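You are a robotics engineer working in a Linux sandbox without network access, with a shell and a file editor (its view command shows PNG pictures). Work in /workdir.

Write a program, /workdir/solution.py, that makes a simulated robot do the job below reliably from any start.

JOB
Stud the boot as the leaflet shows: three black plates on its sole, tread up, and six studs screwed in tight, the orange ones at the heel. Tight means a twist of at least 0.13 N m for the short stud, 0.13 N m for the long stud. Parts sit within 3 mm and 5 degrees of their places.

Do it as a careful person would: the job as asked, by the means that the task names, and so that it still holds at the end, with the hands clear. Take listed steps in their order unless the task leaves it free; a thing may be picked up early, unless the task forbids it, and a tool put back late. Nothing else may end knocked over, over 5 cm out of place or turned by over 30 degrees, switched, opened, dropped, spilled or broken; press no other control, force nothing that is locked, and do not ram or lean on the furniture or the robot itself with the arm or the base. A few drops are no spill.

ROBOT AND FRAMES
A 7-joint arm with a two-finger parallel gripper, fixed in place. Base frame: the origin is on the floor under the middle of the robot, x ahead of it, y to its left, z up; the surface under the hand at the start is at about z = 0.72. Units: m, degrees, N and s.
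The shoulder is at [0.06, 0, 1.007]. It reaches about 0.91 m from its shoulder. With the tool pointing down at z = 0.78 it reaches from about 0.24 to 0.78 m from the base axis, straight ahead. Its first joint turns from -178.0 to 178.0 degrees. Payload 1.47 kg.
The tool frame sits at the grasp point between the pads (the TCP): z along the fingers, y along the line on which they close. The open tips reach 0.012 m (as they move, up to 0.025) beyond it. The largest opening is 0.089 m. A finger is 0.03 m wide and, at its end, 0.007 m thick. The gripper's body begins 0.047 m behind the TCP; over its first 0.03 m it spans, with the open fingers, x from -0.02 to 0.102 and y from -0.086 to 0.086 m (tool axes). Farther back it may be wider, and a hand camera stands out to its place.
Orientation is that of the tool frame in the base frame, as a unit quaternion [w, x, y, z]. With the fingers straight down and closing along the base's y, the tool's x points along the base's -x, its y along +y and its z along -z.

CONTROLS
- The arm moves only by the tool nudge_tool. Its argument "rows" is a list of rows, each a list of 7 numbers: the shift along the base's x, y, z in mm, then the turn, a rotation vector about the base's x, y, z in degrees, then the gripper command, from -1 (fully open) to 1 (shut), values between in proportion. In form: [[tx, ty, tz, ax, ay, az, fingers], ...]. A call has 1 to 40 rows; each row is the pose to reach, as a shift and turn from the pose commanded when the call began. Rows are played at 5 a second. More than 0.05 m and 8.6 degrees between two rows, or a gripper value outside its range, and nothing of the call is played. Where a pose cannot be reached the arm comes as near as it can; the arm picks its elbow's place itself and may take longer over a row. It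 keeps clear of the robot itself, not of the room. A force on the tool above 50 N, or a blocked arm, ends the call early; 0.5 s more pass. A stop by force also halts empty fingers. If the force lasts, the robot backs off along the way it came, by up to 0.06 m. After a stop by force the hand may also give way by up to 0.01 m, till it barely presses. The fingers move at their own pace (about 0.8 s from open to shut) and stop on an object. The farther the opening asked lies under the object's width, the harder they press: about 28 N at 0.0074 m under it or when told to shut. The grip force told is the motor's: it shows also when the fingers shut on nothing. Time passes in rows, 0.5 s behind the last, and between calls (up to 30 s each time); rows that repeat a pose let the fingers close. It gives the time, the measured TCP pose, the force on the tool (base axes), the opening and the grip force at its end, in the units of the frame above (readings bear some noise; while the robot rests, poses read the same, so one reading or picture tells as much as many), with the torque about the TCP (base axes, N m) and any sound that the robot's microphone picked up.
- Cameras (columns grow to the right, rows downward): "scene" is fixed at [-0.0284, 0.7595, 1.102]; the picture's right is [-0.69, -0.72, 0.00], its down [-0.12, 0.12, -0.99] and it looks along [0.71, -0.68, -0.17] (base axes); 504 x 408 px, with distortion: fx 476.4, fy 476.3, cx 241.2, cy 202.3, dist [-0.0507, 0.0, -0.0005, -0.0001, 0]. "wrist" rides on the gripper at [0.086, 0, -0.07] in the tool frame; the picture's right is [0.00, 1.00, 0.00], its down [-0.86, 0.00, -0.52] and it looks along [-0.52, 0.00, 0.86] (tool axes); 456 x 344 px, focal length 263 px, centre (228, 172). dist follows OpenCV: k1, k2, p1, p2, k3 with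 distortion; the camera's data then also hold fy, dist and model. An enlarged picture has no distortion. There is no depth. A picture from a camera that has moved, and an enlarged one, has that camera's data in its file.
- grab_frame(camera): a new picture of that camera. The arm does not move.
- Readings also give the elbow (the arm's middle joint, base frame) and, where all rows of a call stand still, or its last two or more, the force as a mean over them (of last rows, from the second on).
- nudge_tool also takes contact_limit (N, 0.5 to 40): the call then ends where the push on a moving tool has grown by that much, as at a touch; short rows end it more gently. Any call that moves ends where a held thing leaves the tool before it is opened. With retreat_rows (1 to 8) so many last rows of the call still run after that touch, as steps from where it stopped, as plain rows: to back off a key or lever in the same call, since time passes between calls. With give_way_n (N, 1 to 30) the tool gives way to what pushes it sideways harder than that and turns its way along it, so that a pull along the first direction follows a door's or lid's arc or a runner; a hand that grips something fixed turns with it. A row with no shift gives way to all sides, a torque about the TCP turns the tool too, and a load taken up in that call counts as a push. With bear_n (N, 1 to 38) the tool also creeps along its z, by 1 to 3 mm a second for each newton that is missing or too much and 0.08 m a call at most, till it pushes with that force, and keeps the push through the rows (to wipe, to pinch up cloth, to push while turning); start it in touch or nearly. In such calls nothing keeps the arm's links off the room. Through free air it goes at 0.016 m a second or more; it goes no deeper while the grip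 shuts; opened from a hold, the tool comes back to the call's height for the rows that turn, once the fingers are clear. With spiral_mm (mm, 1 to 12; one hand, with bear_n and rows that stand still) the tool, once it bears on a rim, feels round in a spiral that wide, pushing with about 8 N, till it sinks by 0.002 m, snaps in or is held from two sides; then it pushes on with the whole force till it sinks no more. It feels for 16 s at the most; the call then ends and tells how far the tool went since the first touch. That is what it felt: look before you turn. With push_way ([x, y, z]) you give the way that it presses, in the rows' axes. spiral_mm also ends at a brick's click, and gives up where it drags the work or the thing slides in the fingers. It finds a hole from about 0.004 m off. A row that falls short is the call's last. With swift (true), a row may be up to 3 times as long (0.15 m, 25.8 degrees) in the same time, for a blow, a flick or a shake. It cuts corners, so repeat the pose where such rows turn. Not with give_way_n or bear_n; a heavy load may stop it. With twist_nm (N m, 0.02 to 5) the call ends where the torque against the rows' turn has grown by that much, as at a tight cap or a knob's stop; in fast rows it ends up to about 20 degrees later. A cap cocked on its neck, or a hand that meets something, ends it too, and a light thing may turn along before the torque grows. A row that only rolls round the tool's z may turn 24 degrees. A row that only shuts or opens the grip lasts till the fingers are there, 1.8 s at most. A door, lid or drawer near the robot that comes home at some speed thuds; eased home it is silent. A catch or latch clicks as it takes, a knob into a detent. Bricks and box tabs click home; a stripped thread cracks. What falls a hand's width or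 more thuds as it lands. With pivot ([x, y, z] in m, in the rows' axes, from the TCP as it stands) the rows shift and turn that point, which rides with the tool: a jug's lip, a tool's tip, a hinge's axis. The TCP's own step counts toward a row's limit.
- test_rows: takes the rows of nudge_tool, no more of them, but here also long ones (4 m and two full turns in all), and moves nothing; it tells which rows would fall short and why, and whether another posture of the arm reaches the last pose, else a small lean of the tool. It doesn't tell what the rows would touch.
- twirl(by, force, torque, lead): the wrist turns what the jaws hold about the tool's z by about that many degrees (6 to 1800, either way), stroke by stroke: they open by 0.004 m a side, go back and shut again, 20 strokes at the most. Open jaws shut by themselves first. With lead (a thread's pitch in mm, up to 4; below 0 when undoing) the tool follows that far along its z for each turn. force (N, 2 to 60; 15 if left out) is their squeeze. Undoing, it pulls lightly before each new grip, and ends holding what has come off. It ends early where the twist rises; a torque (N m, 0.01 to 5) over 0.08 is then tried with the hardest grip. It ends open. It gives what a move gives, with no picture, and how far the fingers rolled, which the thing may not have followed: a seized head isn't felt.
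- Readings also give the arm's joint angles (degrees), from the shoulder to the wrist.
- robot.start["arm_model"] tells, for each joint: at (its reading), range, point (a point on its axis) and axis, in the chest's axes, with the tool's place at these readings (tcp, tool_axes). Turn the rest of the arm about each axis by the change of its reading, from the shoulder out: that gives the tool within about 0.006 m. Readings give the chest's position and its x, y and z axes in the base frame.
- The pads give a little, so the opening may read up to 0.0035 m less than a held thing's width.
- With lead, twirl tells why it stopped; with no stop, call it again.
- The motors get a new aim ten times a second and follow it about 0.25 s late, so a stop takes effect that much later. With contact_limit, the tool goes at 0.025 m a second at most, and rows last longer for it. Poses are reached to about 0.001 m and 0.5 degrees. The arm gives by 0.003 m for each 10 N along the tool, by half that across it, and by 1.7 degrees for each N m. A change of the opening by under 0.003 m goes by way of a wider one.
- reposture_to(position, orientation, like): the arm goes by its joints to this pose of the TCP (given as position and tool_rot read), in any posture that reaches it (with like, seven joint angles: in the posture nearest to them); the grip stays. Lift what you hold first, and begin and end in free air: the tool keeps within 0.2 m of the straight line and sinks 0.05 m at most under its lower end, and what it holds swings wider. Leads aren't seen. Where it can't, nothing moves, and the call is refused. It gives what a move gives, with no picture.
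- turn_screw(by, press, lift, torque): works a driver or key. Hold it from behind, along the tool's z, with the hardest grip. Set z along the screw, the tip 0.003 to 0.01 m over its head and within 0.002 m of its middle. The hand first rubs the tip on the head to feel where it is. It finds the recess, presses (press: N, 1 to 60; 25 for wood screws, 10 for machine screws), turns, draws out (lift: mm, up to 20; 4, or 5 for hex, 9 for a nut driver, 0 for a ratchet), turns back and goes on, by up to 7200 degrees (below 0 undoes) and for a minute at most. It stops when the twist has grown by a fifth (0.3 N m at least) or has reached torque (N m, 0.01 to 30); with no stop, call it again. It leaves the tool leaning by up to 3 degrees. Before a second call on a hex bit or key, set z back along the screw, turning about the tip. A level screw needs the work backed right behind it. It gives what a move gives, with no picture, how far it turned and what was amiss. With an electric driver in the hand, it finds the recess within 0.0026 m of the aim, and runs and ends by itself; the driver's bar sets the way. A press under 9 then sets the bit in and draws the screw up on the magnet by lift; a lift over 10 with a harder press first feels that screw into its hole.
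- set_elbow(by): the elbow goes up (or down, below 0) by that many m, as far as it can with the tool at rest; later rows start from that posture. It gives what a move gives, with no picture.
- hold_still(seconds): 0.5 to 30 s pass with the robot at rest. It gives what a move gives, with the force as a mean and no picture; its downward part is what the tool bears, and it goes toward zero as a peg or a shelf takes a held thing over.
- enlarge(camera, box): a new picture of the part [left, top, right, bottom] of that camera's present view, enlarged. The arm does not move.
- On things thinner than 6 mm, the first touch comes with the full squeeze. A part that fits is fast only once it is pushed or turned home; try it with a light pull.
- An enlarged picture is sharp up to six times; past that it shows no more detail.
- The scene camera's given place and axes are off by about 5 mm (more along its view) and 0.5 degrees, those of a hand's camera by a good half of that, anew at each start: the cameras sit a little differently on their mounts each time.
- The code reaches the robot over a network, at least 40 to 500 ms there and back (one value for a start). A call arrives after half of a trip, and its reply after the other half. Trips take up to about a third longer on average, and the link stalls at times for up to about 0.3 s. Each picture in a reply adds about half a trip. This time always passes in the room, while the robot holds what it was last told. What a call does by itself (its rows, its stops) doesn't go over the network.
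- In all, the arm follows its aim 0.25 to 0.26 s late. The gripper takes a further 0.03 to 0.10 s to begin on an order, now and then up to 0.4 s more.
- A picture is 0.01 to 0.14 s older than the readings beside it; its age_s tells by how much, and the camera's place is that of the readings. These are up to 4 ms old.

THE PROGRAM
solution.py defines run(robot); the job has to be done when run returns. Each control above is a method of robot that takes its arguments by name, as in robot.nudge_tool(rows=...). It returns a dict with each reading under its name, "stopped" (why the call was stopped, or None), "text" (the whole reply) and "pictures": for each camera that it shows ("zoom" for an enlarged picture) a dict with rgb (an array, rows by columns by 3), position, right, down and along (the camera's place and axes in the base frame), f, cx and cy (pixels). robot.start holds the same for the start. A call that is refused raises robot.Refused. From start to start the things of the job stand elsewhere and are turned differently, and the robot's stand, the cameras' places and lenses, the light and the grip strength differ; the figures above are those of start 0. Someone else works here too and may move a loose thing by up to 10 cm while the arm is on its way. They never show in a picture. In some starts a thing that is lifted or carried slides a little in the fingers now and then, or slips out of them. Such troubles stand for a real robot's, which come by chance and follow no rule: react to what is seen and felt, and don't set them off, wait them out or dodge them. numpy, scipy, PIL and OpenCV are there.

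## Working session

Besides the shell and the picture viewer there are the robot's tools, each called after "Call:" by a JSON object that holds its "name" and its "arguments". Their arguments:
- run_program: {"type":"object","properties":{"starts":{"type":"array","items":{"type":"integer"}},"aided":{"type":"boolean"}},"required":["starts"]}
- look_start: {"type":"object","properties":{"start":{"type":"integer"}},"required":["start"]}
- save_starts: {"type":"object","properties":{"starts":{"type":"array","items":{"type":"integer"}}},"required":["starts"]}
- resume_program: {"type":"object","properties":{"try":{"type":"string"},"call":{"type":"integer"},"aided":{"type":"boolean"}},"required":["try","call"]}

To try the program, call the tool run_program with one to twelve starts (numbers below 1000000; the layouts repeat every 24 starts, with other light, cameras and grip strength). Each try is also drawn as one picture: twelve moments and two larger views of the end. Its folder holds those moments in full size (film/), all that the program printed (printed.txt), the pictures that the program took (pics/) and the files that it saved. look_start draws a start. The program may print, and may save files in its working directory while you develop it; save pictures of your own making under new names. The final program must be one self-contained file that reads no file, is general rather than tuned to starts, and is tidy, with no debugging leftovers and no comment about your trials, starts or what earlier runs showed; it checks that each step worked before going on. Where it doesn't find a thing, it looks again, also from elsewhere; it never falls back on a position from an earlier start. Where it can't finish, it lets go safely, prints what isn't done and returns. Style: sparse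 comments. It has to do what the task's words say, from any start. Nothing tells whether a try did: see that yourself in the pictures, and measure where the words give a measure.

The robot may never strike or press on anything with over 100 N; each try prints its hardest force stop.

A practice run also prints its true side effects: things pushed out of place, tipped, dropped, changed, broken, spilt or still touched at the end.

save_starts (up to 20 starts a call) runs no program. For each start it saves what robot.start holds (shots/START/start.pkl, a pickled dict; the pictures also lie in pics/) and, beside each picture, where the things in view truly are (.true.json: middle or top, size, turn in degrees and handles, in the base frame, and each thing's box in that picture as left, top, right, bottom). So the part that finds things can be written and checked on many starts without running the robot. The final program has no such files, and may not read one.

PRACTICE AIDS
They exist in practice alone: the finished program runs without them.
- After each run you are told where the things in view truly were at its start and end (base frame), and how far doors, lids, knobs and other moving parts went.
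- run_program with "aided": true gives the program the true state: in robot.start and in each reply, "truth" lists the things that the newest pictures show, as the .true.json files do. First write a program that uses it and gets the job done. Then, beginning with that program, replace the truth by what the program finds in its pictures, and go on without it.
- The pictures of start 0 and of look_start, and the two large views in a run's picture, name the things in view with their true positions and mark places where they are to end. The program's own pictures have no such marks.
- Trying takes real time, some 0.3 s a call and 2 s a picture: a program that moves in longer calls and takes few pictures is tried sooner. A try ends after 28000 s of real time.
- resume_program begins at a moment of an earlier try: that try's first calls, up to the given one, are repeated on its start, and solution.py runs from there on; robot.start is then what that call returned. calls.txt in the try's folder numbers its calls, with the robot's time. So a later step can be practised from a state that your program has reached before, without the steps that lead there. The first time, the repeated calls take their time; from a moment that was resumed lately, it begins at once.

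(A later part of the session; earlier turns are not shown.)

```bash
cd /workdir; sed -n 620,1160p solution.py
```

```text
    """Whether the face on top in this pose is in view and lacks the tread's ribs, which lie 8 mm apart."""
    rgb, _, shows = view.plan(pose @ (plate.top * Z), (0.007, 0.015), MM / 4, pose.R)
    light = np.log(rgb.mean(2) + 10)
    detail = cv2.GaussianBlur(light, (0, 0), 1) - cv2.GaussianBlur(light, (0, 0), 5)
    a, b = (half.mean(0) for half in np.array_split(detail, 2))
    ribs = np.sqrt(max((a[32:] * b[:-32] + b[32:] * a[:-32]).mean() / 2, 0))
    return shows.all() and angle(view.camera.p - pose.p, pose.R[:, 2]) < 65 and ribs < 0.006


def match_resting(view, station, shapes, sweep, earlier, propped):
    """The part that fits the picture best, lying freely or propped on something: its score and its sighting."""
    near, guesses, best = sweep.middle, [], (0, None)
    for shape in shapes:
        groups = [[Pose(near - R @ shape.middle, R) for R in group] for group in shape.rests(propped)]
        found = sorted((match for group in groups for match in sweep.best(shape, group)[:2]), key=lambda f: -f[0])
        guesses += [(shape, pose) for _, pose in found if colour_fits(view, shape, pose)][:6 if propped else 4]
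    for shape, guess in guesses:
        for level in station.levels(shape, near):
            pose = guess
            for tilt_slack in (6, 6, 2) if propped else (0.5,):
                height = (shape.resting(near, pose.R, level) @ shape.middle)[2]
                pose = shape.resting(view.on_level(view.pixel(pose @ shape.middle), height), pose.R, level)
                pose = refine(view, shape, pose, np.eye(3), [2, 2, 0.1, tilt_slack, tilt_slack, 6])
            score, share = agreement(view, shape, pose)
            on_edge = shape in PLATES and abs(pose.R[2, 2]) < 0.5
            clear = share > 0.55 + 0.05 * propped + 0.2 * on_edge and score > (30 if shape in STUDS else 100)
            if not clear or not station.bears(shape, pose, level):
                continue
            if earlier is not None and earlier.eye is not None:
                off_ray = np.cross(pose @ shape.middle - earlier.eye, unit(earlier.middle - earlier.eye))
                score -= 3 * min(np.linalg.norm(off_ray) / MM, 6)
            if score > best[0]:
                best = score, Sighting(shape, pose, view.camera.p, share)
    return best


def match_earlier(view, earlier):
    """A plate fitted anew, somewhere along the line on which it was seen before: its score and its sighting."""
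    shape, ray = earlier.shape, unit(earlier.middle - earlier.eye)

    def score(pose):
        return agreement(view, shape, pose)[0]

    poses = sorted((earlier.pose.shifted(ray * depth * MM) for depth in range(-14, 15)), key=score)[-4:]
    for _ in range(3):
        poses = [refine(view, shape, pose, np.eye(3), [2, 2, 2, 4, 4, 4]) for pose in poses]
    pose = max(poses, key=score)
    share = agreement(view, shape, pose)[1]
    return (score(pose), Sighting(shape, pose, view.camera.p, share)) if share > 0.6 and score(pose) > 70 else (0, None)


def identify(view, station, shapes, near, within, earlier=None):
    """The part that rests near a point, or None. An earlier sighting helps to tell on which level."""
    size = max(np.linalg.norm(shape.hull - shape.middle, axis=1).max() for shape in shapes)
    sweep = Sweep(view, near, within, 1.3 * size, 0.0005 if size < 0.02 else 0.001)
    score, seen = match_resting(view, station, shapes, sweep, earlier, False)
    if not seen or seen.share < (0.7 if seen.shape in STUDS else 0.8):
        others = [match_resting(view, station, shapes, sweep, earlier, True)]
        if earlier and earlier.shape in PLATES:
            others.append(match_earlier(view, earlier))
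        better, propped = max(others, key=lambda match: match[0])
        if better > 1.15 * score + 4:
            seen = propped
    if seen and seen.shape in PLATES:
        sides = seen.pose, seen.pose.turned(180 * seen.pose.R[:, 1], seen.middle)
        facing, away = sorted(sides, key=lambda pose: angle(view.camera.p - pose.p, pose.R[:, 2]))
        seen.pose = away if plain_side_shows(view, seen.shape, facing) else facing
    return seen


def peaks(strength, points, apart, least):
    tops = np.argwhere((strength >= cv2.dilate(strength, np.ones((apart, apart)))) & (strength > least))
    return [points[i, j] for i, j in sorted(tops, key=lambda top: -strength[tuple(top)])]


def open_ground(view, station, height):
    """A plan of the table in the boot's axes, and where nothing hides it."""
    view.hide(station.boot, station.BOOT + [[-0.004], [0.004]])
    rgb, points, shows = view.plan(view.on_level(view.centre, station.level(height)), 0.34, 0.002, station.boot.R)
    beyond = np.concatenate([station.LEAFLET[:1], station.ROOM[:2]])
    local = station.boot.inv() @ points
    return rgb, points, shows & (box_distance(local, beyond).min(-1) > 0) & (points[..., 0] > NEAREST)


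def stud_spots(view, station):
    """Places that differ from their surroundings on all four sides."""
    rgb, points, shows = open_ground(view, station, MAT + 0.008)
    image = np.log(rgb + 25)
    differences = []
    for axis in (0, 1):
        around = median_filter(image, size=np.roll([11, 1, 1], axis))
        differences += [np.linalg.norm(image - np.roll(around, shift, axis), axis=2) for shift in (-13, 13)]
    odd = np.minimum(np.min(differences, 0), 0.5) * cv2.erode(shows.astype(np.uint8), np.ones((3, 3)))
    return peaks(cv2.GaussianBlur(odd.astype(np.float32), (0, 0), 2.5) * shows, points, 9, 0.1)


def plate_spots(view, station):
    """Places as wide as a plate that are darker than what lies round them."""
    rgb, points, shows = open_ground(view, station, RISER + 0.004)
    shows &= box_distance(station.boot.inv() @ points, station.LAST)[..., 0] > 0.004
    light = np.log(rgb.max(2) + 10)
    around = cv2.morphologyEx(light, cv2.MORPH_CLOSE, cv2.getStructuringElement(cv2.MORPH_ELLIPSE, (29, 29)))
    return peaks(cv2.GaussianBlur((around - light).clip(max=1) * shows, (0, 0), 7) * shows, points, 21, 0.12)


class Chain:
    """The arm's kinematics, for one posture or a stack of them."""

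    def __init__(self, start):
        model, chest = start["arm_model"], Pose(np.array(start["chest position"]), np.transpose(start["chest axes"]))
        self.at, self.limits = np.array(model["at"]), np.array(model["range"])
        self.points, self.axes = chest @ model["point"], unit(model["axis"]) @ chest.R.T
        self.tool = chest @ Pose(np.array(model["tcp"]), np.transpose(model["tool_axes"]))
        self.cross = np.cross(np.eye(3), self.axes[:, None])

    def forward(self, q):
        """The tool's pose, and a point on each joint's axis with its direction."""
        a = np.radians(q - self.at)[..., None, None]
        turns = np.eye(3) + np.sin(a) * self.cross + (1 - np.cos(a)) * (self.cross @ self.cross)
        link, points, axes = Pose(np.zeros(3), np.eye(3)), [], []
        for Q, point, axis in zip(np.moveaxis(turns, -3, 0), self.points, self.axes):
            link = link @ Pose(point - Q @ point, Q)
            points.append(link @ point)
            axes.append(link.R @ axis)
        return link @ self.tool, np.stack(points, -2), np.stack(axes, -2)

    def converge(self, q, goal, steps, moving=1.0):
        """Damped least squares toward the goal; returns the posture and whether it got there."""
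        for _ in range(steps):
            tool, points, axes = self.forward(q)
            error = np.concatenate([goal.p - tool.p, 0.3 * np.radians(turn_of(goal.R @ tool.inv().R))], -1)
            JT = np.concatenate([np.cross(axes, tool.p[..., None, :] - points), 0.3 * axes], -1) * np.c_[moving]
            gram = np.swapaxes(JT, -1, -2) @ JT + 1e-4 * np.eye(6)
            dq = np.degrees(JT @ np.linalg.solve(gram, error[..., None]))[..., 0]
            q = q + dq / np.maximum(1, np.abs(dq).max(-1, keepdims=True) / 20)
        return q, np.abs(error).max(-1) < 0.0005

    def postures(self, goals):
        """For each goal the easiest posture with the elbow up, and its strain."""
        wrists = goals @ (-0.25 * Z)
        best, least = np.zeros((len(wrists), 7)), np.full(len(wrists), np.inf)
        for roll, bend in ((0, 80), (80, 60), (-80, 60), (0, -40)):
            q = np.tile([0.0, 10, 0, 90, roll, bend, 0], (len(wrists), 1))
            q[:, 0] = bearing(wrists - self.points[0])
            q[:, 6] = bearing((self.forward(q)[0].inv().R @ goals.R)[..., 0])
            q, there = self.converge(q, goals, 20, [1, 1, 0, 1, 1, 1, 1])
            q = wrap(q)
            strain = np.where(there, self.strain(q), np.inf)
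            best[strain < least] = q[strain < least]
            least = np.minimum(strain, least)
        return best, least

    def strain(self, q):
        """Grows near a straight elbow, a straight wrist or a joint's end; infinite where the arm shouldn't be."""
        spare = np.minimum(q - self.limits[:, 0], self.limits[:, 1] - q).min(-1)
        room = np.stack([q[..., 3] - 34, np.abs(q[..., 5]) - 14, 140 - q[..., 5], 152 - q[..., 3], spare - 4], -1)
        strain = np.square((1 - room / 18).clip(0)).sum(-1) + 0.3 * (q[..., 5] < 0) + np.abs(q[..., 4]) / 300
        return np.where(room.min(-1) > 0, strain, np.inf)


def separation(frames, boxes, obstacles):
    """For each frame, how far its boxes at least stay from the obstacles."""
    own = np.swapaxes(frames.R, 1, 2)
    fixed = np.broadcast_to(np.eye(3), own.shape)
    axes = np.concatenate([fixed, own, unit(np.cross(fixed[:, :, None], own[:, None]).reshape(-1, 9, 3))], 1)
    axes, local = axes.astype(np.float32), (axes @ frames.R).astype(np.float32)
    middles, halves = (np.float32(v.T) for v in (obstacles.mean(1), np.diff(obstacles, axis=1)[:, 0] / 2))
    offset, reach = axes @ middles - axes @ np.float32(frames.p[..., None]), np.abs(axes) @ halves
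    least = np.full(len(axes), np.inf)
    for low, high in np.float32(boxes):
        gaps = np.abs(offset - local @ (high + low)[:, None] / 2) - reach - np.abs(local) @ (high - low)[:, None] / 2
        least = np.minimum(least, gaps.max(1).min(1))
    return least


@dataclass(eq=False)
class Approach:
    """A way in to a pose: the posture to start from, and the poses from there to the goal."""

    posture: np.ndarray
    standoff: Pose
    above: Pose
    goal: Pose

    def shifted(self, by):
        return Approach(self.posture, *(pose.shifted(by) for pose in (self.standoff, self.above, self.goal)))


class Planner:
    EXITS = ((0, 8, 0), (-6, 6, 0), (6, 6, 0), (0, 14, -14), (0, 18, 0), (-10, 18, -8), (10, 18, -8), (0, 32, -14))

    def __init__(self, chain, station):
        self.chain, self.station, self.failed = chain, station, []

    def clearance(self, q, tools, boxes, obstacles):
        to_boot, points = self.station.boot.inv(), self.chain.forward(q)[1]
        forearm = points[:, 5, None] + np.linspace(0, 0.8, 6)[:, None] * (points[:, 3] - points[:, 5])[:, None]
        arm = box_distance(to_boot @ forearm, obstacles).min((1, 2)) - 0.06
        return np.minimum(arm, separation(to_boot @ tools, boxes, obstacles))

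    def ranked(self, tools, costs, boxes, obstacles, margin, now, most=150):
        """The reachable ones of these poses, best first, as (index, posture, cost)."""
        for pose in self.failed:
            alike = (np.linalg.norm(tools.p - pose.p, axis=1) < 0.015) & ((tools.R * pose.R).sum((1, 2)) > 2.9)
            costs = costs + 3 * alike
        order = np.argsort(costs)[:np.isfinite(costs).sum()]
        if len(order):
            order = order[separation(self.station.boot.inv() @ tools[order], boxes, obstacles) > margin][:most]
        if not len(order):
            return []
        q, strain = self.chain.postures(tools[order])
        far = np.abs(q - now).max(1)
        total = costs[order] + 2 * strain + far / 400 + np.clip(far / 3 - 1.5, 0, 1)
        total[self.clearance(q, tools[order], boxes, obstacles) <= margin] = np.inf
        return [(order[k], q[k], total[k]) for k in np.argsort(total) if np.isfinite(total[k])]

    def approach(self, goal, posture, boxes, obstacles, distance):
        """A clear, straight way down to the goal from free air, or None."""
        above, best = goal.shifted(0.012 * Z), (0.009, None)
        away = unit((goal.p - self.station.boot.p) * [1, 1, 0])
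        for way in (Z, -goal.R[:, 2], Z + 0.5 * away, Z - 0.5 * heading(bearing(goal.p))):
            path = above.shifted(np.linspace(0, distance - 0.012, 6)[:, None] * unit(way))
            q, postures = posture, []
            for k in range(6):
                q, there = self.chain.converge(q, path[k], 4)
                postures.append(q)
            if there and np.isfinite(self.chain.strain(np.array(postures))).all():
                room = self.clearance(np.array(postures), path, boxes, obstacles)
                if room.min() > 0.0005 and room[-1] > best[0] + 0.001:
                    best = room[-1], Approach(q, path[-1], above, goal)
                if best[0] > 0.015:
                    break
        return best[1]

    def route(self, start, end, boxes):
        """Postures to pass through so that the arm clears everything on its way, or None."""
        obstacles = self.station.obstacles()

        def room(q):
            return self.clearance(q, self.chain.forward(q)[0], boxes, obstacles)

        def clear(a, b):
            q = np.linspace(a, b, 3 + int(np.abs(b - a) @ [2, 2, 1, 1.5, 0.7, 0.7, 0.3] / 2))
            p = self.chain.forward(q)[0].p
            stray = np.linalg.norm(p - np.linspace(p[0], p[-1], len(p)), axis=1).max()
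            gaps = room(q)
            from_ends = np.minimum(*(np.linalg.norm(p - p[k], axis=1) * 0.15 + gaps[k] - 0.003 for k in (0, -1)))
            return (stray < 0.17 and p[:, 2].min() > p[[0, -1], 2].min() - 0.04
                    and (gaps > np.minimum(from_ends, 0.02)).all())

        def exits(q):
            near = q + np.array([[swing, -rise, 0, -fold, 0, 0, 0] for swing, rise, fold in self.EXITS])
            return [stop for stop, gap in zip(near, room(near)) if gap > 0.025 and clear(q, stop)]

        def length(legs):
            steps = np.diff(self.chain.forward(np.array(legs))[0].p, axis=0)
            return np.linalg.norm(steps, axis=1).sum() + 0.1 * len(legs)

        if clear(start, end):
            return [end]
        out, back = exits(start), exits(end)
        middles = [(start + end) / 2 - [0, rise, 0, 0, 0, 0, 0] for rise in (10, 20, 35, 50)]
        options = [[stop] for stop in out + back + middles] + [[a, b] for a in out for b in back]
        options += [[a, middle, b] for a in out[:3] for middle in middles[1:] for b in back[:3]]
        for legs in sorted(([start, *stops, end] for stops in options), key=length):
            if all(map(clear, legs, legs[1:])):
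                return legs[1:]
        return None


OPEN_GROUND = np.array([[-0.21, y, 0] for y in np.arange(-0.32, 0.33, 0.08)])
SHOVE = 0.04


def pad_places(shape):
    """Where pads can press: closing directions, middle, width, half size of the patch, and a rating."""
    if shape in PLATES:
        return (([Y], shape.middle, 2 * shape.half[1], (0.011, 0.003), 1.0),
                ([X], shape.middle, 2 * shape.half[0], (0.011, 0.003), 0.7))
    return ((heading([0, 60, 120]), HEX_HEIGHT / 2 * Z, 2 * HEX_FLAT, (0.004, 0.0036), 1.0),
            (heading([30, 90, 150]), HEX_HEIGHT / 2 * Z, 2.31 * HEX_FLAT, (0, 0.0036), 0.7),
            ([Z], shape.middle, shape.top + SHANK, (0, 0.001), 0.45))


def grips_for(part):
    """Yields sets of grips from above: width, the part's poses in the tool frame, their hold, their direction."""
    up, stud = part.pose.R[2], part.shape in STUDS
    for closings, middle, width, patch, rating in pad_places(part.shape):
        axes, patches = [], []
        for closing in closings:
            upright = X if closing[2] else Z
            spread = np.array([a * patch[0] * np.cross(closing, upright) + b * patch[1] * upright
                               for a, b in itertools.product(np.linspace(-1, 1, 5), repeat=2)])
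            for z in turn(np.outer(np.arange(0, 360, 5), closing)) @ -upright:
                if z @ up < -0.55 and abs(closing @ up) < 0.45:
                    axes += [[np.cross(y, z), y, z] for y in (closing, -closing)]
                    patches += [spread, spread]
        if not axes or width > FULL_OPEN - 0.005:
            continue
        places = np.array([[x * MM, 0, tip_reach(width) - depth * MM]
                           for x in range(-14, 15, 2) for depth in np.arange(-3.5, 8)])
        direction, place = np.indices((len(axes), len(places))).reshape(2, -1)
        x, _, z = np.moveaxis(places[place, None] + (patches @ np.swapaxes(axes, 1, 2))[direction], -1, 0)
        hold = np.minimum((0.015 - np.abs(x)) / 0.002, np.sqrt((tip_reach(width) - z).clip(0) / 0.004))
        hold = hold.clip(0, 1).mean(1) ** (1 if stud else 0.5)
        direction, place, hold = (v[hold > 0.35] for v in (direction, place, hold))
        R = np.array(axes)[direction]
        yield width, Pose(places[place] - R @ middle, R), rating * hold.clip(max=0.8), direction


def slant(grip):
    """The angle between the part's z and the way back up the fingers, positive toward the camera."""
    return np.degrees(np.arctan2(grip.R[..., 0, 2], -grip.R[..., 2, 2]))


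def lowest(points, lean):
    """The height of the lowest of these tool-frame points when the hand leans so."""
    a = np.radians(lean)[..., None]
    return (points[..., 0] * np.sin(a) - points[..., 2] * np.cos(a)).min(-1)


def finger_height(width, lean):
    return lowest(corners(hand_boxes(width)[0]), lean)


def ready_to_screw(grip, slack=0.0):
    """Whether a stud sits square in the middle of the fingertips, gripped across its flats."""
    proud = grip.p[..., 2] - tip_reach(2 * HEX_FLAT)
    return ((np.abs(grip.p[..., 0]) < 0.0003 + slack * MM) & (np.abs(slant(grip)) < 0.5 + 2 * slack)
            & (proud > (0.7 - slack) * MM) & (proud < (2.3 + 3.2 * slack) * MM)
            & (np.abs(wrap(6 * bearing(grip.R[..., 1, :]))) < 6 + 60 * slack))


def into_hole(grip, width, steepest=74, least=0.0018):
    """Standing a stud in a hole: the hand's lean, the height of the stud's origin over the rim, and a cost."""
    lean = np.clip(slant(grip), -35, steepest)
    left = np.radians(np.abs(slant(grip) - lean))
    height = np.maximum(HEX_FLAT * np.sin(left) + 0.0002,
                        lowest(grip.p[..., None, :], lean) - finger_height(width, lean) + 0.0008)
    depth = SHANK * np.cos(left) - height
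    possible = (depth > least) & (np.abs(grip.R[..., 1, 2]) < 0.1)
    return lean, height, np.where(possible, (SHANK - depth) / 0.003 + np.abs(lean) / 150, np.inf)


def onto_ground(shape, grip, width, share=1.0):
    """Laying a part down: the hand's lean, the TCP's height over the ground, and a cost.

    A plate held tread down is stood on its end, leaning so that it falls tread up.
    """
    rest, limits = shape.lying * np.sign(slant(grip)), (-40, 55) if shape in STUDS else (-45, 70)
    lean = np.where(np.abs(grip.R[..., 1, 2]) > 0.9, 0.0, np.clip(slant(grip) - rest, *np.multiply(share, limits)))
    left = np.abs(np.degrees(np.arccos(lowest(grip.R[..., None, :, 2], lean).clip(-1, 1))) - shape.lying)
    part = lowest(grip.p[..., None, :] + shape.hull[::3] @ grip.inv().R, lean)
    height = -np.minimum(part - 0.0003, finger_height(width, lean) - 0.001)
    return lean, height, (height + part) / 0.003 + left / 15 + 4 * (left > 82) + np.abs(lean) / 60


def short_of_sole(grip, width):
    """How far a plate is still above the sole when the fingertips can go no lower."""
    tips = np.concatenate([corners(box) for box in hand_boxes(width, 0.003)[:2]])
    return (0.0008 - ((tips - grip.p[..., None, :]) * grip.R[..., None, :, 2]).sum(-1).min(-1)).clip(0)


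def outlook(shape, grips, width):
    """The cost of what has to follow each grip."""
    if shape in STUDS:
        direct = np.minimum(np.where(ready_to_screw(grips), 0, np.inf), 5 + into_hole(grips, width)[2])
    else:
        short = short_of_sole(grips, width)
        direct = np.where(short < 0.003, np.abs(grips.p[:, 0]) / 0.03 + np.abs(short - 0.0022) / 0.003, np.inf)
    return np.minimum(direct, 10 + onto_ground(shape, grips, width)[2])


@dataclass(eq=False)
class Grasp:
    """How to take a part: its pose in the tool frame, its width, the fingers' play and the way in."""

    shape: Shape
    grip: Pose
    width: float
    play: float = 0.0
    way: Approach = None
    cost: float = 0.0
    setbacks: int = 0

    def boxes(self):
        """The hand with the part in it."""
        points = self.grip @ self.shape.hull
        return np.concatenate([hand_boxes(self.width), [[points.min(0), points.max(0)]]])


def plan_grasp(planner, part, now):
    """The best way to take a part, or None."""
    options, sets = [], list(grips_for(part))
    for play, doubt, penalty in ((0.0045, 0.0015, 0), (0.002, 0, 2.5)):
        obstacles = planner.station.obstacles(but=part) + doubt * np.array([[-1, -1, 0], [1, 1, 0]])
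        close = obstacles[box_distance(planner.station.boot.inv() @ part.middle, obstacles) < 0.07]
        for width, grips, hold, direction in sets:
            tools, boxes = part.pose @ grips.inv(), hand_boxes(width, min(play, (FULL_OPEN - width) / 2))
            costs = outlook(part.shape, grips, width) + penalty + 5 * (0.8 - hold) + 4 * (1 + tools.R[:, 2, 2])
            costs[separation(planner.station.boot.inv() @ tools, boxes[:2], close) < 0.0009] = np.inf
            order = np.argsort(costs)
            best = order[np.unique(direction[order], return_index=True)[1]]
            options += [(cost, Grasp(part.shape, grips[best[k]], width, play, None, cost), q, boxes, obstacles)
                        for k, q, cost in planner.ranked(tools[best], costs[best], boxes, obstacles, 0.0008, now)]
    fallback = None
    for _, grasp, q, boxes, obstacles in sorted(options, key=lambda option: option[0])[:40]:
        grasp.way = planner.approach(part.pose @ grasp.grip.inv(), q, boxes, obstacles, 0.05)
        if grasp.way:
            if part.shape in STUDS or plan_seat(planner, grasp, q, part):
                return grasp
            fallback = fallback or grasp
    return fallback


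def plan_release(planner, grasp, tools, costs, now, but=None, distance=0.04):
    """The best way in to one of these poses, with room to open the fingers there."""
    boxes = hand_boxes(grasp.width, min(0.003, (FULL_OPEN - grasp.width) / 2))
    obstacles = planner.station.obstacles(but)
    for k, q, _ in planner.ranked(tools, costs, boxes, obstacles, 0.0002, now)[:12]:
        way = planner.approach(tools[k], q, boxes, obstacles, distance)
        if way:
            return way
    return None


def plan_seat(planner, grasp, now, but=None):
    short = short_of_sole(grasp.grip, grasp.width)
    if short > 0.005 or abs(grasp.grip.R[1, 2]) > 0.07:
        return None
    seat = planner.station.seat(grasp.shape).shifted(short * Z)
    tools = stacked([twin @ grasp.grip.inv() for twin in grasp.shape.twins(seat)])
    return plan_release(planner, grasp, tools, np.zeros(len(tools.p)), now, but)


def plan_socket(planner, grasp, now, ring):
    if not ready_to_screw(grasp.grip, 1.0):
        return None
    R = hand(bearing(ring) + np.array([0, -30, 30, -60, 60]))
    tools = Pose(ring + (PLATE_TOP - RING + SHANK) * Z - R @ grasp.grip.p, R)
    return plan_release(planner, grasp, tools, np.arange(5.0), now, distance=0.03)


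def free_room(station, spots):
    """How far each spot lies from the nearest loose part."""
    return np.min([np.linalg.norm(spots - part.middle, axis=-1) for part in station.parts] + [1 + 0 * spots[..., 0]], 0)


def plan_hole(planner, grasp, now):
    """A way to stand a stud in a free hole of the block."""
    if grasp.shape not in STUDS:
        return None
    hole, yaw = np.indices((len(HOLES), 24)).reshape(2, -1)
    holes = planner.station.holes()[hole]
    costs = 10 * np.hypot(*holes.T[:2]) + np.where(free_room(planner.station, holes) > 0.027, 0, np.inf)
    for steepest in (74, 70, 66):
        lean, height, cost = into_hole(grasp.grip, grasp.width, steepest, 0.0014)
        if np.isfinite(cost):
            R = hand(15.0 * yaw, lean)
            axis = R @ grasp.grip.R[:, 2]
            origins = holes + axis * ((height / axis[:, 2] + SHANK) / 2)[:, None] * [1, 1, 0] + height * Z
            way = plan_release(planner, grasp, Pose(origins - R @ grasp.grip.p, R), costs, now)
            if way:
                return way
    return None


def plan_ground(planner, grasp, now):
    """A way to lay a part down in the open, on the robot's side of the boot."""
    station, here = planner.station, planner.chain.forward(now)[0].p
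    spot, yaw = np.indices((len(OPEN_GROUND), 24)).reshape(2, -1)
    spots = station.boot @ OPEN_GROUND[spot]
    costs = 5 * np.linalg.norm(spots - here, axis=1) + np.where(free_room(station, spots) > 0.075, 0, np.inf)
    for share in (1, 0.85, 0.5):
        lean, height, _ = onto_ground(grasp.shape, grasp.grip, grasp.width, share)
        R = hand(15.0 * yaw, lean)
        tools = Pose(spots - (R @ (grasp.grip @ grasp.shape.middle)) * [1, 1, 0] + height * Z, R)
        inward = -(R @ grasp.grip.R[:, 2] * unit(spots * [1, 1, 0])).sum(1)
        way = plan_release(planner, grasp, tools, costs + inward, now)
        if way:
            return way
    return None


def push_cost(station, part, push):
    """How hemmed in a part is after a push; infinite if it would meet something or fall."""
    obstacles, points = station.obstacles(but=part), station.boot.inv() @ (part.pose @ part.shape.hull[::4])
    floor, push = points[:, 2].min(), push @ station.boot.R
    walls, end = obstacles[obstacles[:, 1, 2] > floor + 0.003], points.mean(0) + push
    gaps = [box_distance(points + share * push + 0.002 * Z, walls).min() for share in (0, 0.25, 0.5, 1)]
    falls = floor > SOLE / 2 and box_distance(end - 0.03 * Z, station.BOOT).min() > -0.01
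    if falls or min(gaps) < min(gaps[0], 0) - MM:
        return np.inf
    room = min(gaps[-1], 0.025) + min(box_distance(end + 0.08 * Z, walls).min(), 0.12)
    return 25 * box_distance(end, np.array([OPEN_GROUND[[0, -1]]]))[0] - 60 * room


def pushers():
    """Ways to hold the shut fingers: their axes, their lean, their lowest spot, and points on them from there."""
    yaw, lean = np.array(list(itertools.product(range(0, 360, 15), (0, 15, 30, 45))), float).T
    points = np.array(list(itertools.product(range(-16, 17, 4), (-7, 7), range(0, -30, -4)))) * MM
    R = hand(yaw, lean)
    points = (points + tip_reach(0) * Z) @ np.swapaxes(R, 1, 2)
    low = points[..., 2:].min(1)
    touching = points[..., 2:] < low[:, None] + 0.002
    tips = (points * touching).sum(1) / touching.sum(1) * [1, 1, 0] + low * Z
    return R, lean, tips, points - tips[:, None]


def plan_shove(planner, part, now):
    """Ways in and out for pushing a part toward the open with the shut fingers, or None."""
    station, boxes, options = planner.station, hand_boxes(0), []
    obstacles, points = station.obstacles(but=part), part.pose @ part.shape.hull - part.middle
    R, lean, tips, fingers = pushers()
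    for course in heading(np.arange(0, 360, 15)):
        in_line = points[np.abs(points @ np.cross(Z, course)) < 0.012]
        back, cost = (in_line @ course).min(), push_cost(station, part, SHOVE * course)
        edge = in_line[in_line @ course < back + 0.005, 2]
        for share in (0.4, 0.6, 0.8):
            height = edge.min() + share * np.ptp(edge)
            front = np.where(fingers[..., 2] < edge.max() - height + MM / 10, fingers @ course, -np.inf).max(1)
            starts = part.middle + np.outer(back - 0.004 - front, course) + height * Z - tips
            options.append((starts, starts + (SHOVE + 0.004) * course, R, cost + 3 * share + 40 * front + lean / 60))
    starts, ends, R, costs = map(np.concatenate, zip(*options))
    for place in (ends, (starts + ends) / 2):
        costs[separation(station.boot.inv() @ Pose(place, R), boxes, obstacles) < 0.0008] = np.inf
    starts, ends = Pose(starts, R), Pose(ends, R)
    for k, first, _ in planner.ranked(starts, costs, boxes, obstacles, 0.0008, now, 600)[:30]:
        last, there = planner.chain.converge(first, ends[k], 8)
        ways = [planner.approach(goal, q, boxes, obstacles, 0.05) for goal, q in ((starts[k], first), (ends[k], last))]
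        if there and all(ways):
            return ways
    return None


class Arm:
    """The robot's controls. Rows are relative to the commanded pose, so that pose is kept as `aim`."""

    def __init__(self, robot):
        self.robot, self.opening = robot, FULL_OPEN
        self.read(robot.start)
```

```bash
cd /workdir; sed -n 1160,1763p solution.py | cut -c1-130 | head -c 29500
```

```text
        self.read(robot.start)
        self.aim, picture = self.tool, robot.start["pictures"]["wrist"]
        u, _, v = np.linalg.svd(np.stack([picture[k] for k in ("right", "down", "along")], 1))
        self.eye = self.tool.inv() @ Pose(np.array(picture["position"]), u @ v)
        self.wide = View(picture, self.tool, self.width, self.eye)

    def read(self, reply):
        self.tool = Pose(np.array(reply["position"]), Rotation.from_quat(np.roll(reply["tool_rot"], -1)).as_matrix())
        self.q, self.width = np.array(reply["joint angles"]), reply["gripper_width"]
        self.twist, self.stopped = reply["moment"][2], reply["stopped"] or ""

    def play(self, rows, **options):
        fingers = 1 - 2 * float(self.opening) / FULL_OPEN
        self.read(self.robot.nudge_tool(rows=[[*map(float, row), fingers] for row in rows], **options))

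    def move(self, goal, step=0.015, rest=2, **limits):
        """Goes straight to a pose; returns whether it got there unhindered."""
        row = np.r_[(goal.p - self.aim.p) / MM, turn_of(goal.R @ self.aim.R.T)]
        distance, degrees = self.aim.gap(goal)
        count = int(np.clip(np.ceil(max(distance / step, degrees / 6)), 1, 36))
        self.play([row * min(k / count, 1) for k in range(1, count + rest + 1)], **limits)
        there = not self.stopped and self.tool.gap(goal)[0] < 0.005
        self.aim = goal if there else self.tool
        return there

    def shift(self, by, **options):
        return self.move(self.aim.shifted(by), **options)

    def settle(self, goal, **limits):
        """Goes to a pose and works off the error that friction in the joints leaves."""
        there = self.move(goal, **limits)
        for _ in range(3):
            distance, degrees = self.tool.gap(goal)
            if not there or (distance < 0.0006 and degrees < 0.5):
                break
            there = self.move(self.aim.turned(0.6 * turn_of(goal.R @ self.tool.R.T))
                              .shifted(0.6 * (goal.p - self.tool.p)), rest=1, **limits)
        return there

    def feel_round(self, push):
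        """Bears down and feels in a spiral for the way in."""
        self.play(np.zeros((3, 6)), bear_n=push, spiral_mm=2.5, push_way=[0, 0, -1])
        self.aim = self.tool

    def grip(self, opening):
        self.opening = min(opening, FULL_OPEN)
        self.move(self.aim)

    def reposture(self, pose, like):
        """Goes by the joints; returns whether the robot found a way."""
        quaternion = np.roll(Rotation.from_matrix(pose.R).as_quat(), 1)
        try:
            self.read(self.robot.reposture_to(position=pose.p.tolist(), orientation=quaternion.tolist(),
                                              like=like.tolist()))
        except self.robot.Refused:
            self.stopped = ""
            return False
        self.aim = self.tool if self.stopped else pose
        return not self.stopped

    def twirl(self, **options):
        """Turns what the fingers hold; returns how far they rolled."""
        reply = self.robot.twirl(**options)
        self.read(reply)
        self.aim, self.opening = self.tool, self.width
        return reply["fingers rolled"]

    def look(self, point=None, radius=0.0):
        """A picture of everything, or an enlarged one of what lies round a point."""
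        if point is None:
            picture = self.robot.grab_frame(camera="wrist")["pictures"]["wrist"]
        else:
            wide = self.wide
            wide.camera = self.tool @ self.eye
            size = wide.size * np.clip(2 * radius * wide.scale(point) / wide.size[1], 1 / 6, 1)
            corner = np.clip(wide.pixel(point) - size / 2, 0, wide.size - size)
            box = np.r_[corner, corner + size].round().astype(int).tolist()
            picture = self.robot.enlarge(camera="wrist", box=box)["pictures"]["zoom"]
        view = View(picture, self.tool, self.width, self.eye)
        return view

    def viewing(self, point, R, distance, slope=(0.0, -0.16)):
        """Tool poses with axes R from which the camera sees a point at this distance and slope off its axis."""
        return Pose(point - R @ (self.eye @ (distance * unit([*slope, 1]))), R)


STEPS = (*PLATES, *range(len(SOCKETS)))
PITCH, DOWN = 1.0, 0.0015
TIGHT, SNUG, AMPLE = 0.13, 0.2, 0.26
VANTAGES = np.array([(-0.02, -0.28, MAT), (-0.16, -0.26, MAT), (-0.02, 0.26, MAT), (-0.2, 0, MAT),
                     (0.14, -0.05, MAT), (-0.2, 0.28, MAT), (0.1, -0.33, MAT), (0, 0, SOLE)])
# Views of the sockets: yaw, lean, distance, and the slope at which the camera sees them.
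SOCKET_VIEWS = ((0, 25, 0.19, (0, -0.16)), (0, 31, 0.26, (0.3, -0.3)), (0, 31, 0.26, (-0.3, -0.3)),
                (0, 0, 0.18, (0, -0.16)), (95, 0, 0.2, (0, -0.25)), (45, 15, 0.2, (0, -0.25)),
                (-45, 15, 0.2, (0, -0.25)), (-95, 0, 0.2, (0, -0.25)))


class Job:
    def __init__(self, robot):
        self.arm, self.chain, self.refused = Arm(robot), Chain(robot.start), robot.Refused
        self.station = self.planner = self.held = self.way = self.down = None
        self.calibrated, self.doubted = False, set()
        self.fitted, self.twists, self.lost_at = {}, {}, {}

    # Getting about

    def boxes(self):
        return self.held.boxes() if self.held else hand_boxes(self.arm.width)

    def swing_to(self, posture, pose=None, splits=2):
        """Goes to a posture by the joints, in shorter legs where the robot finds no way."""
        there = self.arm.reposture(pose or self.chain.forward(posture)[0], posture)
        self.check_hold()
        if there or self.arm.stopped or not splits:
            return there
        halfway = (self.arm.q + posture) / 2
        return self.swing_to(halfway, None, splits - 1) and self.swing_to(posture, pose, splits - 1)

    def travel(self, posture, pose):
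        """Goes through free air to a pose; where there is no way, it first draws farther back."""
        arm = self.arm
        self.back_out()
        for _ in range(3):
            stops = self.planner.route(arm.q, posture, self.boxes())
            if stops and all(map(self.swing_to, stops[:-1])) and self.swing_to(posture, pose):
                arm.move(pose, rest=1)
                return
            away = self.planner.approach(arm.tool, arm.q, self.boxes(), self.station.obstacles(), 0.07)
            arm.move(away.standoff if away else arm.aim.shifted(0.03 * Z), contact_limit=8)
        raise Failed("there is no clear way")

    def travel_to(self, way):
        self.planner.failed.append(way.goal)
        self.travel(way.posture, way.standoff)
        self.planner.failed.pop()

    def back_out(self):
        """Leaves a work pose the way the hand came."""
        way, self.way = self.way, None
        if way:
            self.arm.shift(max(way.above.p[2] - self.arm.tool.p[2], 0.004) * Z, step=0.006, rest=0)
            self.arm.move(way.standoff)

    def come_near(self, way):
        self.way = way
        if self.arm.aim.gap(way.standoff)[0] > 0.002:
            self.arm.move(way.standoff, rest=0)
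        return self.arm.move(way.above, rest=0, contact_limit=8)

    def go_in(self, way, short):
        """Comes to rest `short` above the goal."""
        near = way.goal.shifted(short * Z)
        if self.come_near(way):
            self.arm.settle(near, step=0.004, contact_limit=5)
        self.check_hold()
        if self.arm.tool.gap(near)[0] > 0.0025:
            self.planner.failed.append(way.goal)
            raise Failed("the hand met something on its way in")

    def stands_at(self, way):
        distance, degrees = self.arm.tool.gap(way.standoff)
        return distance < 0.025 and degrees < 12

    def view_from(self, tools, costs):
        """Goes to the best of these poses that can be reached; returns whether there is one."""
        options = self.planner.ranked(tools, costs, self.boxes(), self.station.obstacles(), 0.015, self.arm.q)
        for k, posture, _ in options[:2]:
            with contextlib.suppress(Failed):
                self.travel(posture, tools[k])
                return True
        return False

    def look_down_at(self, point, distance):
        yaw, lean = np.array(list(itertools.product((0, -25, 25), (31, 40, 50, 60))), float).T
        tools = self.arm.viewing(point, hand(bearing(point) / 2 + yaw, lean), distance)
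        return self.view_from(tools, np.abs(yaw) / 20 + lean / 8)

    # Finding things

    def set_station(self, boot):
        self.station = Station(boot)
        self.planner = Planner(self.chain, self.station)

    def find_station(self):
        for x, y, z in ((0.4, 0.08, 1.2), (0.36, -0.1, 1.24), (0.36, 0.26, 1.24), (0.28, 0.08, 1.28)):
            pose = Pose(np.array([[x, y, z]]), hand(np.zeros(1), 40))
            self.arm.reposture(pose[0], self.chain.postures(pose)[0][0])
            self.arm.move(self.arm.aim, rest=1)
            board, whole = find_board(self.arm.look())
            if whole:
                break
        else:
            raise Failed("the board was not found")
        self.set_station(board if board.R[0, 0] > 0 else board.turned(180 * Z))
        middle, boot = board.p + RING * Z, None
        for distance in (0.28, 0.22, 0.34):
            if not boot and self.look_down_at(middle, distance):
                boot = find_boot(self.arm.look(middle, 0.11), self.station.boot)
        if not boot:
            raise Failed("the boot's sockets were not found")
        self.set_station(boot)
        middle, views = (boot @ SOCKETS).mean(0), []
        for yaw, lean, distance, slope in SOCKET_VIEWS:
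            if self.view_from(self.arm.viewing(middle, hand([yaw], lean), distance, slope), np.zeros(1)):
                views.append(self.arm.look(middle, 0.115 if abs(yaw) > 30 else 0.09))
        self.arm.eye, boot = calibrate(views, self.arm.eye, boot)
        self.set_station(boot)
        self.measure_block()
        self.calibrated = True

    def measure_block(self):
        block = self.station.block
        if self.look_down_at(block.p, 0.22):
            view = self.arm.look(block.p, 0.1)
            pose = refine(view, BLOCK, block, np.eye(3), [2, 2, 0.1, 0.1, 0.1, 1])
            if agreement(view, BLOCK, pose)[1] > 0.6:
                self.station.block = pose

    def loose(self, *shapes):
        return [part for part in self.station.parts if part.shape in shapes and part not in self.fitted.values()]

    def forget(self, parts):
        self.station.parts = [part for part in self.station.parts if part not in parts]

    def inspect(self, shapes, near, within, earlier=None):
        """Looks closely at a place and notes the loose part that rests there."""
        radius = within + (0.02 if shapes[0] in STUDS else 0.05)
        seen = identify(self.arm.look(near, radius), self.station, shapes, near, within, earlier)
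        self.forget([earlier])
        if not seen or any(map(seen.overlaps, self.fitted.values())):
            return None
        rivals = list(filter(seen.overlaps, self.station.parts))
        if seen.shape in PLATES:
            rivals += self.loose(seen.shape)
            if any(rival.share > seen.share for rival in rivals):
                return None
        self.forget(rivals)
        self.station.parts.append(seen)
        return seen

    def all_known(self, kind):
        return sum(part.shape in kind for part in self.station.parts) >= len(SOCKETS if kind is STUDS else PLATES)

    def scan_table(self, kind, place):
        if not self.look_down_at(place, 0.38):
            return
        find_spots, size = (stud_spots, 0.018) if kind is STUDS else (plate_spots, 0.025)
        spots = find_spots(self.arm.look(), self.station)[:12]
        for spot in spots:
            if not self.all_known(kind) and all(np.linalg.norm(spot - p.middle) > size for p in self.loose(*kind)):
                self.inspect([shape for shape in kind if shape not in self.fitted], spot, size)
        # One plate may lie on another, or have been taken for another.
        for spot in spots[:3]:
            missing = [plate for plate in PLATES if plate not in self.fitted and not self.loose(plate)]
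            if kind is PLATES and missing:
                self.inspect(missing, spot, 0.045)

    def scan_sole(self, kind, shape):
        if self.look_down_at(self.station.boot @ (SOLE * Z), 0.25):
            for x, y in itertools.product((-0.025, 0.025), np.arange(-0.125, 0.13, 0.05)):
                if not (self.all_known(kind) and self.loose(shape)):
                    self.inspect([shape], self.station.boot @ np.array([x, y, PLATE_TOP + 0.005]), 0.028)

    def search(self, shape):
        """Looks for the loose parts of a kind: where they belong, where one was lost, then everywhere else."""
        kind, home = (STUDS, 0) if shape in STUDS else (PLATES, 2)
        places = self.station.boot @ VANTAGES
        distances = np.linalg.norm((places - self.lost_at.pop(shape, places[home])) * [1, 1, 2], axis=1)
        distances[home] = 0
        self.back_out()
        self.arm.grip(FULL_OPEN)
        self.forget(self.loose(*kind))
        for visit, k in enumerate(np.argsort(distances)):
            if VANTAGES[k, 2] == SOLE:
                self.scan_sole(kind, shape)
            else:
                self.scan_table(kind, places[k])
            if self.loose(shape) and (visit > 1 or self.all_known(kind)):
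                return
        raise Failed(f"no {shape.name} was found", 4)

    # Taking and carrying

    def lose(self, shape):
        """A part has got away and may have upset others, so a search is due."""
        self.held, self.lost_at[shape] = None, self.arm.tool.p
        self.forget(self.loose(shape))

    def check_hold(self):
        held = self.held
        if held and self.arm.width < held.width - 0.006:
            self.lose(held.shape)
            raise Failed(f"the {held.shape.name} slipped out")

    def best_grasp(self, parts):
        plans = [(plan_grasp(self.planner, part, self.arm.q), part) for part in parts]
        return min((plan for plan in plans if plan[0]), key=lambda plan: plan[0].cost, default=None)

    def take(self, shape):
        """Picks up a part of this shape, after a fresh look from right above it."""
        seen = None
        for looks in range(8):
            if not self.loose(shape):
                self.search(shape)
            plan = seen and self.best_grasp([seen]) or self.best_grasp(self.loose(shape))
            if not plan:
                seen = self.shove(shape)
                continue
            grasp, part = plan
            if part is seen and self.stands_at(grasp.way):
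                return self.close_on(part, grasp)
            self.back_out()
            self.arm.grip(grasp.width + 2 * grasp.play)
            self.travel_to(grasp.way)
            self.lost_at[shape] = part.middle
            seen = self.inspect([shape], part.middle, 0.012, part)
            if looks > 2 and seen and np.linalg.norm(seen.middle - part.middle) < 0.003:
                self.forget([seen])
                return self.close_on(part, grasp)
        raise Failed(f"the {shape.name} could not be lined up", 3)

    def shove(self, shape):
        """Pushes a part that can't be gripped toward the open; returns how it lies then, if that shows."""
        arm, parts = self.arm, self.loose(shape)
        for part in parts:
            ways = plan_shove(self.planner, part, arm.q)
            if ways:
                break
        else:
            self.forget(parts)
            raise Failed(f"no {shape.name} can be gripped", 3)
        way, out = ways
        self.back_out()
        arm.grip(0)
        self.travel_to(way)
        self.forget([part])
        self.lost_at[shape] = part.middle
        self.go_in(way, 0)
        arm.move(out.goal, step=0.004, contact_limit=6)
        self.planner.failed.append(way.goal)
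        self.way, middle = out.shifted(arm.tool.p - out.goal.p), part.middle + arm.tool.p - way.goal.p
        self.back_out()
        arm.grip(FULL_OPEN)
        return self.inspect([shape], middle, 0.03) if self.look_down_at(middle, 0.25) else None

    def close_on(self, part, grasp):
        arm = self.arm
        if abs(arm.opening - min(grasp.width + 2 * grasp.play, FULL_OPEN)) > MM:
            arm.grip(grasp.width + 2 * grasp.play)
        self.forget([part])
        self.go_in(grasp.way, 0.002)
        arm.shift(-0.002 * Z, contact_limit=5)
        grasp.grip = grasp.grip.shifted((arm.tool.inv() @ part.pose.p - grasp.grip.p) * [1, 0, 1])
        arm.grip(0)
        if abs(arm.width - grasp.width) > 0.004:
            arm.grip(grasp.width + 2 * grasp.play)
            self.planner.failed.append(grasp.way.goal)
            raise Failed(f"the fingers did not close on the {part.shape.name}")
        self.held, self.down = grasp, -arm.tool.R[2]
        self.back_out()
        self.see_grip()

    def see_grip(self):
        """Sees how the part now sits in the fingers."""
        self.check_hold()
        held, tool = self.held, self.arm.tool
        expected = tool @ held.grip
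        view = self.arm.look(expected @ held.shape.middle, 0.022 if held.shape in STUDS else 0.05)
        pose = find_in_hand(view, held.shape, expected, (-Z, tool.R @ self.down))
        self.down = -tool.R[2]
        if pose:
            held.grip = tool.inv() @ pose
        else:
            held.setbacks += 1

    def carry(self, *aims):
        """Puts the part in the first place that suits its grip; failing the aims, where it can be taken anew.

        An aim is a planner for the way, what to do at its end, and how many setbacks rule it out.
        """
        held = self.held
        for plan, action, most in (*aims, (plan_hole, self.stand_in_hole, 4), (plan_ground, self.lay_down, np.inf)):
            for tries in range(5):
                way = held.setbacks < most and plan(self.planner, held, self.arm.q)
                if not way:
                    break
                if tries and self.stands_at(way):
                    return action(way)
                self.travel_to(way)
                self.see_grip()
        raise Failed(f"there is no place for the {held.shape.name}")

    def let_go(self, play):
        """Opens and backs out; returns the part's shape and where it was left."""
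        held, self.held = self.held, None
        middle = self.lost_at[held.shape] = self.arm.tool @ (held.grip @ held.shape.middle)
        self.arm.grip(held.width + 2 * play)
        self.back_out()
        return held.shape, middle

    def lower_into(self, way, depth, push):
        """Lowers the part by `depth` into its place, feeling round if it meets a rim; returns whether it went in."""
        inside = way.goal.p[2] + max(0.35 * depth, 0.001)
        self.go_in(way, depth + 0.0015)
        self.arm.shift(-(depth + 0.002) * Z, step=0.0015, rest=1, contact_limit=push)
        self.check_hold()
        if self.arm.tool.p[2] > inside:
            self.arm.feel_round(push - 2)
            self.check_hold()
        return self.arm.tool.p[2] < inside

    # Putting down

    def stand_in_hole(self, way):
        foot = ((way.goal @ self.held.grip) @ self.held.shape.hull)[:, 2].min()
        if not self.lower_into(way, self.station.holes()[0, 2] - foot, 7):
            raise Failed("the stud does not enter the block")
        shape, middle = self.let_go(0.0035)
        self.inspect([shape], middle, 0.015)

    def lay_down(self, way):
        if self.come_near(way):
            self.arm.move(way.goal.shifted(-MM * Z), step=0.0015, contact_limit=3)
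        self.check_hold()
        shape, middle = self.let_go(0.005)
        self.inspect([shape], middle, 0.02)

    # The steps

    def seated(self, plate):
        seat = self.station.seat(plate)
        view = self.arm.look(seat.p, 0.05)
        pose = refine(view, plate, seat, np.eye(3), [1.5, 1.5, 1.5, 2, 2, 2])
        distance, degrees = pose.gap(seat)
        fits = agreement(view, plate, pose)[1] > 0.55 and distance < 0.0025 and degrees < 4
        return fits and not plain_side_shows(view, plate, pose)

    def note_fitted(self, step, shape, pose):
        self.fitted[step] = Sighting(shape, pose)
        self.station.parts.append(self.fitted[step])

    def fit_plate(self, plate):
        place = self.station.seat(plate)

        def seat(way):
            if not self.lower_into(way, RING - SOLE + MM - short_of_sole(self.held.grip, self.held.width), 10):
                raise Failed(f"the {plate.name} does not go over its sockets")
            self.let_go(0.003)
            if not self.seated(plate):
                self.inspect([plate], place @ plate.middle, 0.03)
                raise Failed(f"the {plate.name} does not lie flat on the sole")
            self.note_fitted(plate, plate, place)

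        if self.held and self.held.shape is not plate:
            self.carry()
        if not self.held and plate in self.doubted and self.look_down_at(place.p, 0.2) and self.seated(plate):
            return self.note_fitted(plate, plate, place)
        if not self.held:
            self.take(plate)
        self.carry((plan_seat, seat, 3))

    def stud_height(self, shape, socket):
        """How far the stud in a socket stands proud of its plate, or None if none stands there."""
        view = self.arm.look(socket + 0.008 * Z, 0.025)

        def score(pose):
            return agreement(view, shape, pose)[0]

        starts = [Pose(socket + height * MM * Z, turn(roll * Z)) for height in range(8) for roll in range(0, 60, 10)]
        pose = max((refine(view, shape, start, np.eye(3), [0.15, 0.15, 2, 0.5, 0.5, 8])
                    for start in sorted(starts, key=score)[-4:]), key=score)
        return pose.p[2] - socket[2] if agreement(view, shape, pose)[1] > 0.5 else None

    def centre_over(self, socket, height, back=0):
        # Fingertips that brush the plate's tread feel like a tight stud, so they are kept well above it.
        point = socket + (height + 0.0043 + tip_reach(2 * HEX_FLAT)) * Z
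        self.arm.settle(Pose(point, hand(bearing(self.arm.tool.R[:, 0]) + back)), contact_limit=5)

    def stroke(self):
        """Turns a stud on slowly till the fingers start to ride over its corners; returns the twist that it bore."""
        arm, twists = self.arm, []
        arm.grip(0)
        while len(twists) < 4 or (len(twists) < 24 and arm.width < 2 * HEX_FLAT + 0.0012):
            arm.move(arm.aim.turned(-1.5 * Z), rest=1)
            twists.append(arm.twist)
        arm.grip(2 * HEX_FLAT + 0.009)
        return np.convolve(twists, np.full(4, 0.25), "valid").max()

    def screw_in(self, shape, socket):
        """Turns a stud that stands in its socket; returns the twist that it bears, or None if it won't go down."""
        arm, heights, twist = self.arm, [SHANK - MM], 0.0
        while twist < 0.08 and (len(heights) < 4 or heights[-1] < min(heights[:-3]) - 0.0004):
            rolled = arm.twirl(by=640, lead=PITCH, torque=SNUG)
            if arm.width < 2 * HEX_FLAT:
                self.lose(shape)
                raise Failed(f"the {shape.name} fell out of its socket")
            resists, seen = "torque" in arm.stopped, self.stud_height(shape, socket)
            heights.append(max(heights[-1] - rolled / 360 * PITCH * MM, 0) if seen is None else seen)
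            self.centre_over(socket, max(heights[-1], MM))
            if resists and heights[-1] < DOWN:
                twist = self.stroke()
        if heights[-1] >= DOWN:
            return None
        for _ in range(2):
            if twist < AMPLE:
                self.centre_over(socket, 0, back=9)
                twist = max(twist, self.stroke())
        return twist

    def check_plate(self, plate):
        """A plate that no stud holds yet may have been disturbed."""
        if plate not in self.doubted and not self.seated(plate):
            self.doubted.add(plate)
            self.forget([self.fitted.pop(plate)])
            raise Failed(f"the {plate.name} seems to have left its place")

    def socket_drift(self, ring):
        """How far a socket has moved. Slight drift is left out, so that the grip doesn't walk the boot away."""
        seen = find_ring(self.arm.look(ring, 0.03), ring, 0.006)
        return 0 * Z if seen is None else unit(seen - ring) * max(np.linalg.norm(seen - ring) - 0.0005, 0)

    def fit_stud(self, index):
        arm, shape = self.arm, LONG if index < 2 else SHORT
        ring = self.station.boot @ SOCKETS[index]

        def screw(way):
            if index % 2 == 0:
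                self.check_plate(PLATES[index // 2])
            drift = self.socket_drift(ring)
            way, socket = way.shifted(drift), ring + drift + (PLATE_TOP - RING) * Z
            self.go_in(way, 0.0035)
            arm.move(arm.aim.shifted((way.goal.p[2] - arm.tool.p[2] - 0.0025) * Z), 0.001, 1, contact_limit=3)
            self.check_hold()
            held, self.held, self.lost_at[shape] = self.held, None, socket
            self.twists[index] = self.screw_in(shape, socket)
            if self.twists[index] is None:
                arm.twirl(by=-1800, lead=-PITCH)
                arm.grip(0)
                held.grip = Pose((tip_reach(held.width) + 0.004) * Z, held.grip.R)
                self.held, held.setbacks = held, 2
                raise Failed(f"the {shape.name} did not screw in", 2)
            self.note_fitted(index, shape, Pose(socket, np.eye(3)))
            del self.lost_at[shape]

        if not self.held:
            self.take(shape)
        self.carry((functools.partial(plan_socket, ring=ring), screw, 3))

    def attempt(self, action, *arguments):
        """Tries something once; returns how much patience that took."""
        try:
            self.back_out()
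            action(*arguments)
        except (Failed, self.refused) as trouble:
            print("Trouble:", trouble)
            if self.held:
                self.held.setbacks += 1
            return 1 + getattr(trouble, "weight", 1)
        return 1

    def work(self):
        """Works at the first step that isn't done, for as long as there is patience left for it."""
        for _ in range(3):
            if not self.calibrated:
                self.attempt(self.find_station)
        patience = dict.fromkeys(STEPS, 24 if self.calibrated else 0)
        while len(self.fitted) < len(STEPS):
            step = next(step for step in STEPS if step not in self.fitted)
            if patience[step] <= 0:
                return
            patience[step] -= self.attempt(self.fit_plate if step in PLATES else self.fit_stud, step)

    def finish(self):
        """Leaves the hand empty and clear of the work."""
        if self.held:
            self.held.setbacks = 4
            self.attempt(self.carry)
        if self.held:
            self.arm.shift(-0.4 * Z, contact_limit=4)
            self.let_go(0.005)
            self.arm.shift(0.08 * Z)
        if self.station:
            self.attempt(self.look_down_at, self.station.boot @ (SOLE * Z), 0.3)

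    def report(self):
        for step in STEPS:
            name = step.name if step in PLATES else f"stud {step % 2 + 1} of the {PLATES[step // 2].name}"
            if step not in self.fitted:
                print(f"Not done: {name}.")
            elif step in PLATES:
                print(f"Done: {name}.")
            else:
                verdict = "Done" if self.twists[step] >= TIGHT else "Not tight"
                print(f"{verdict}: {name}, {self.twists[step]:.2f} N m.")


def run(robot):
    job = Job(robot)
    for phase in (job.work, job.finish):
        try:
            phase()
        except Exception as error:
            print("Stopped by an error:", repr(error))
    job.report()
```

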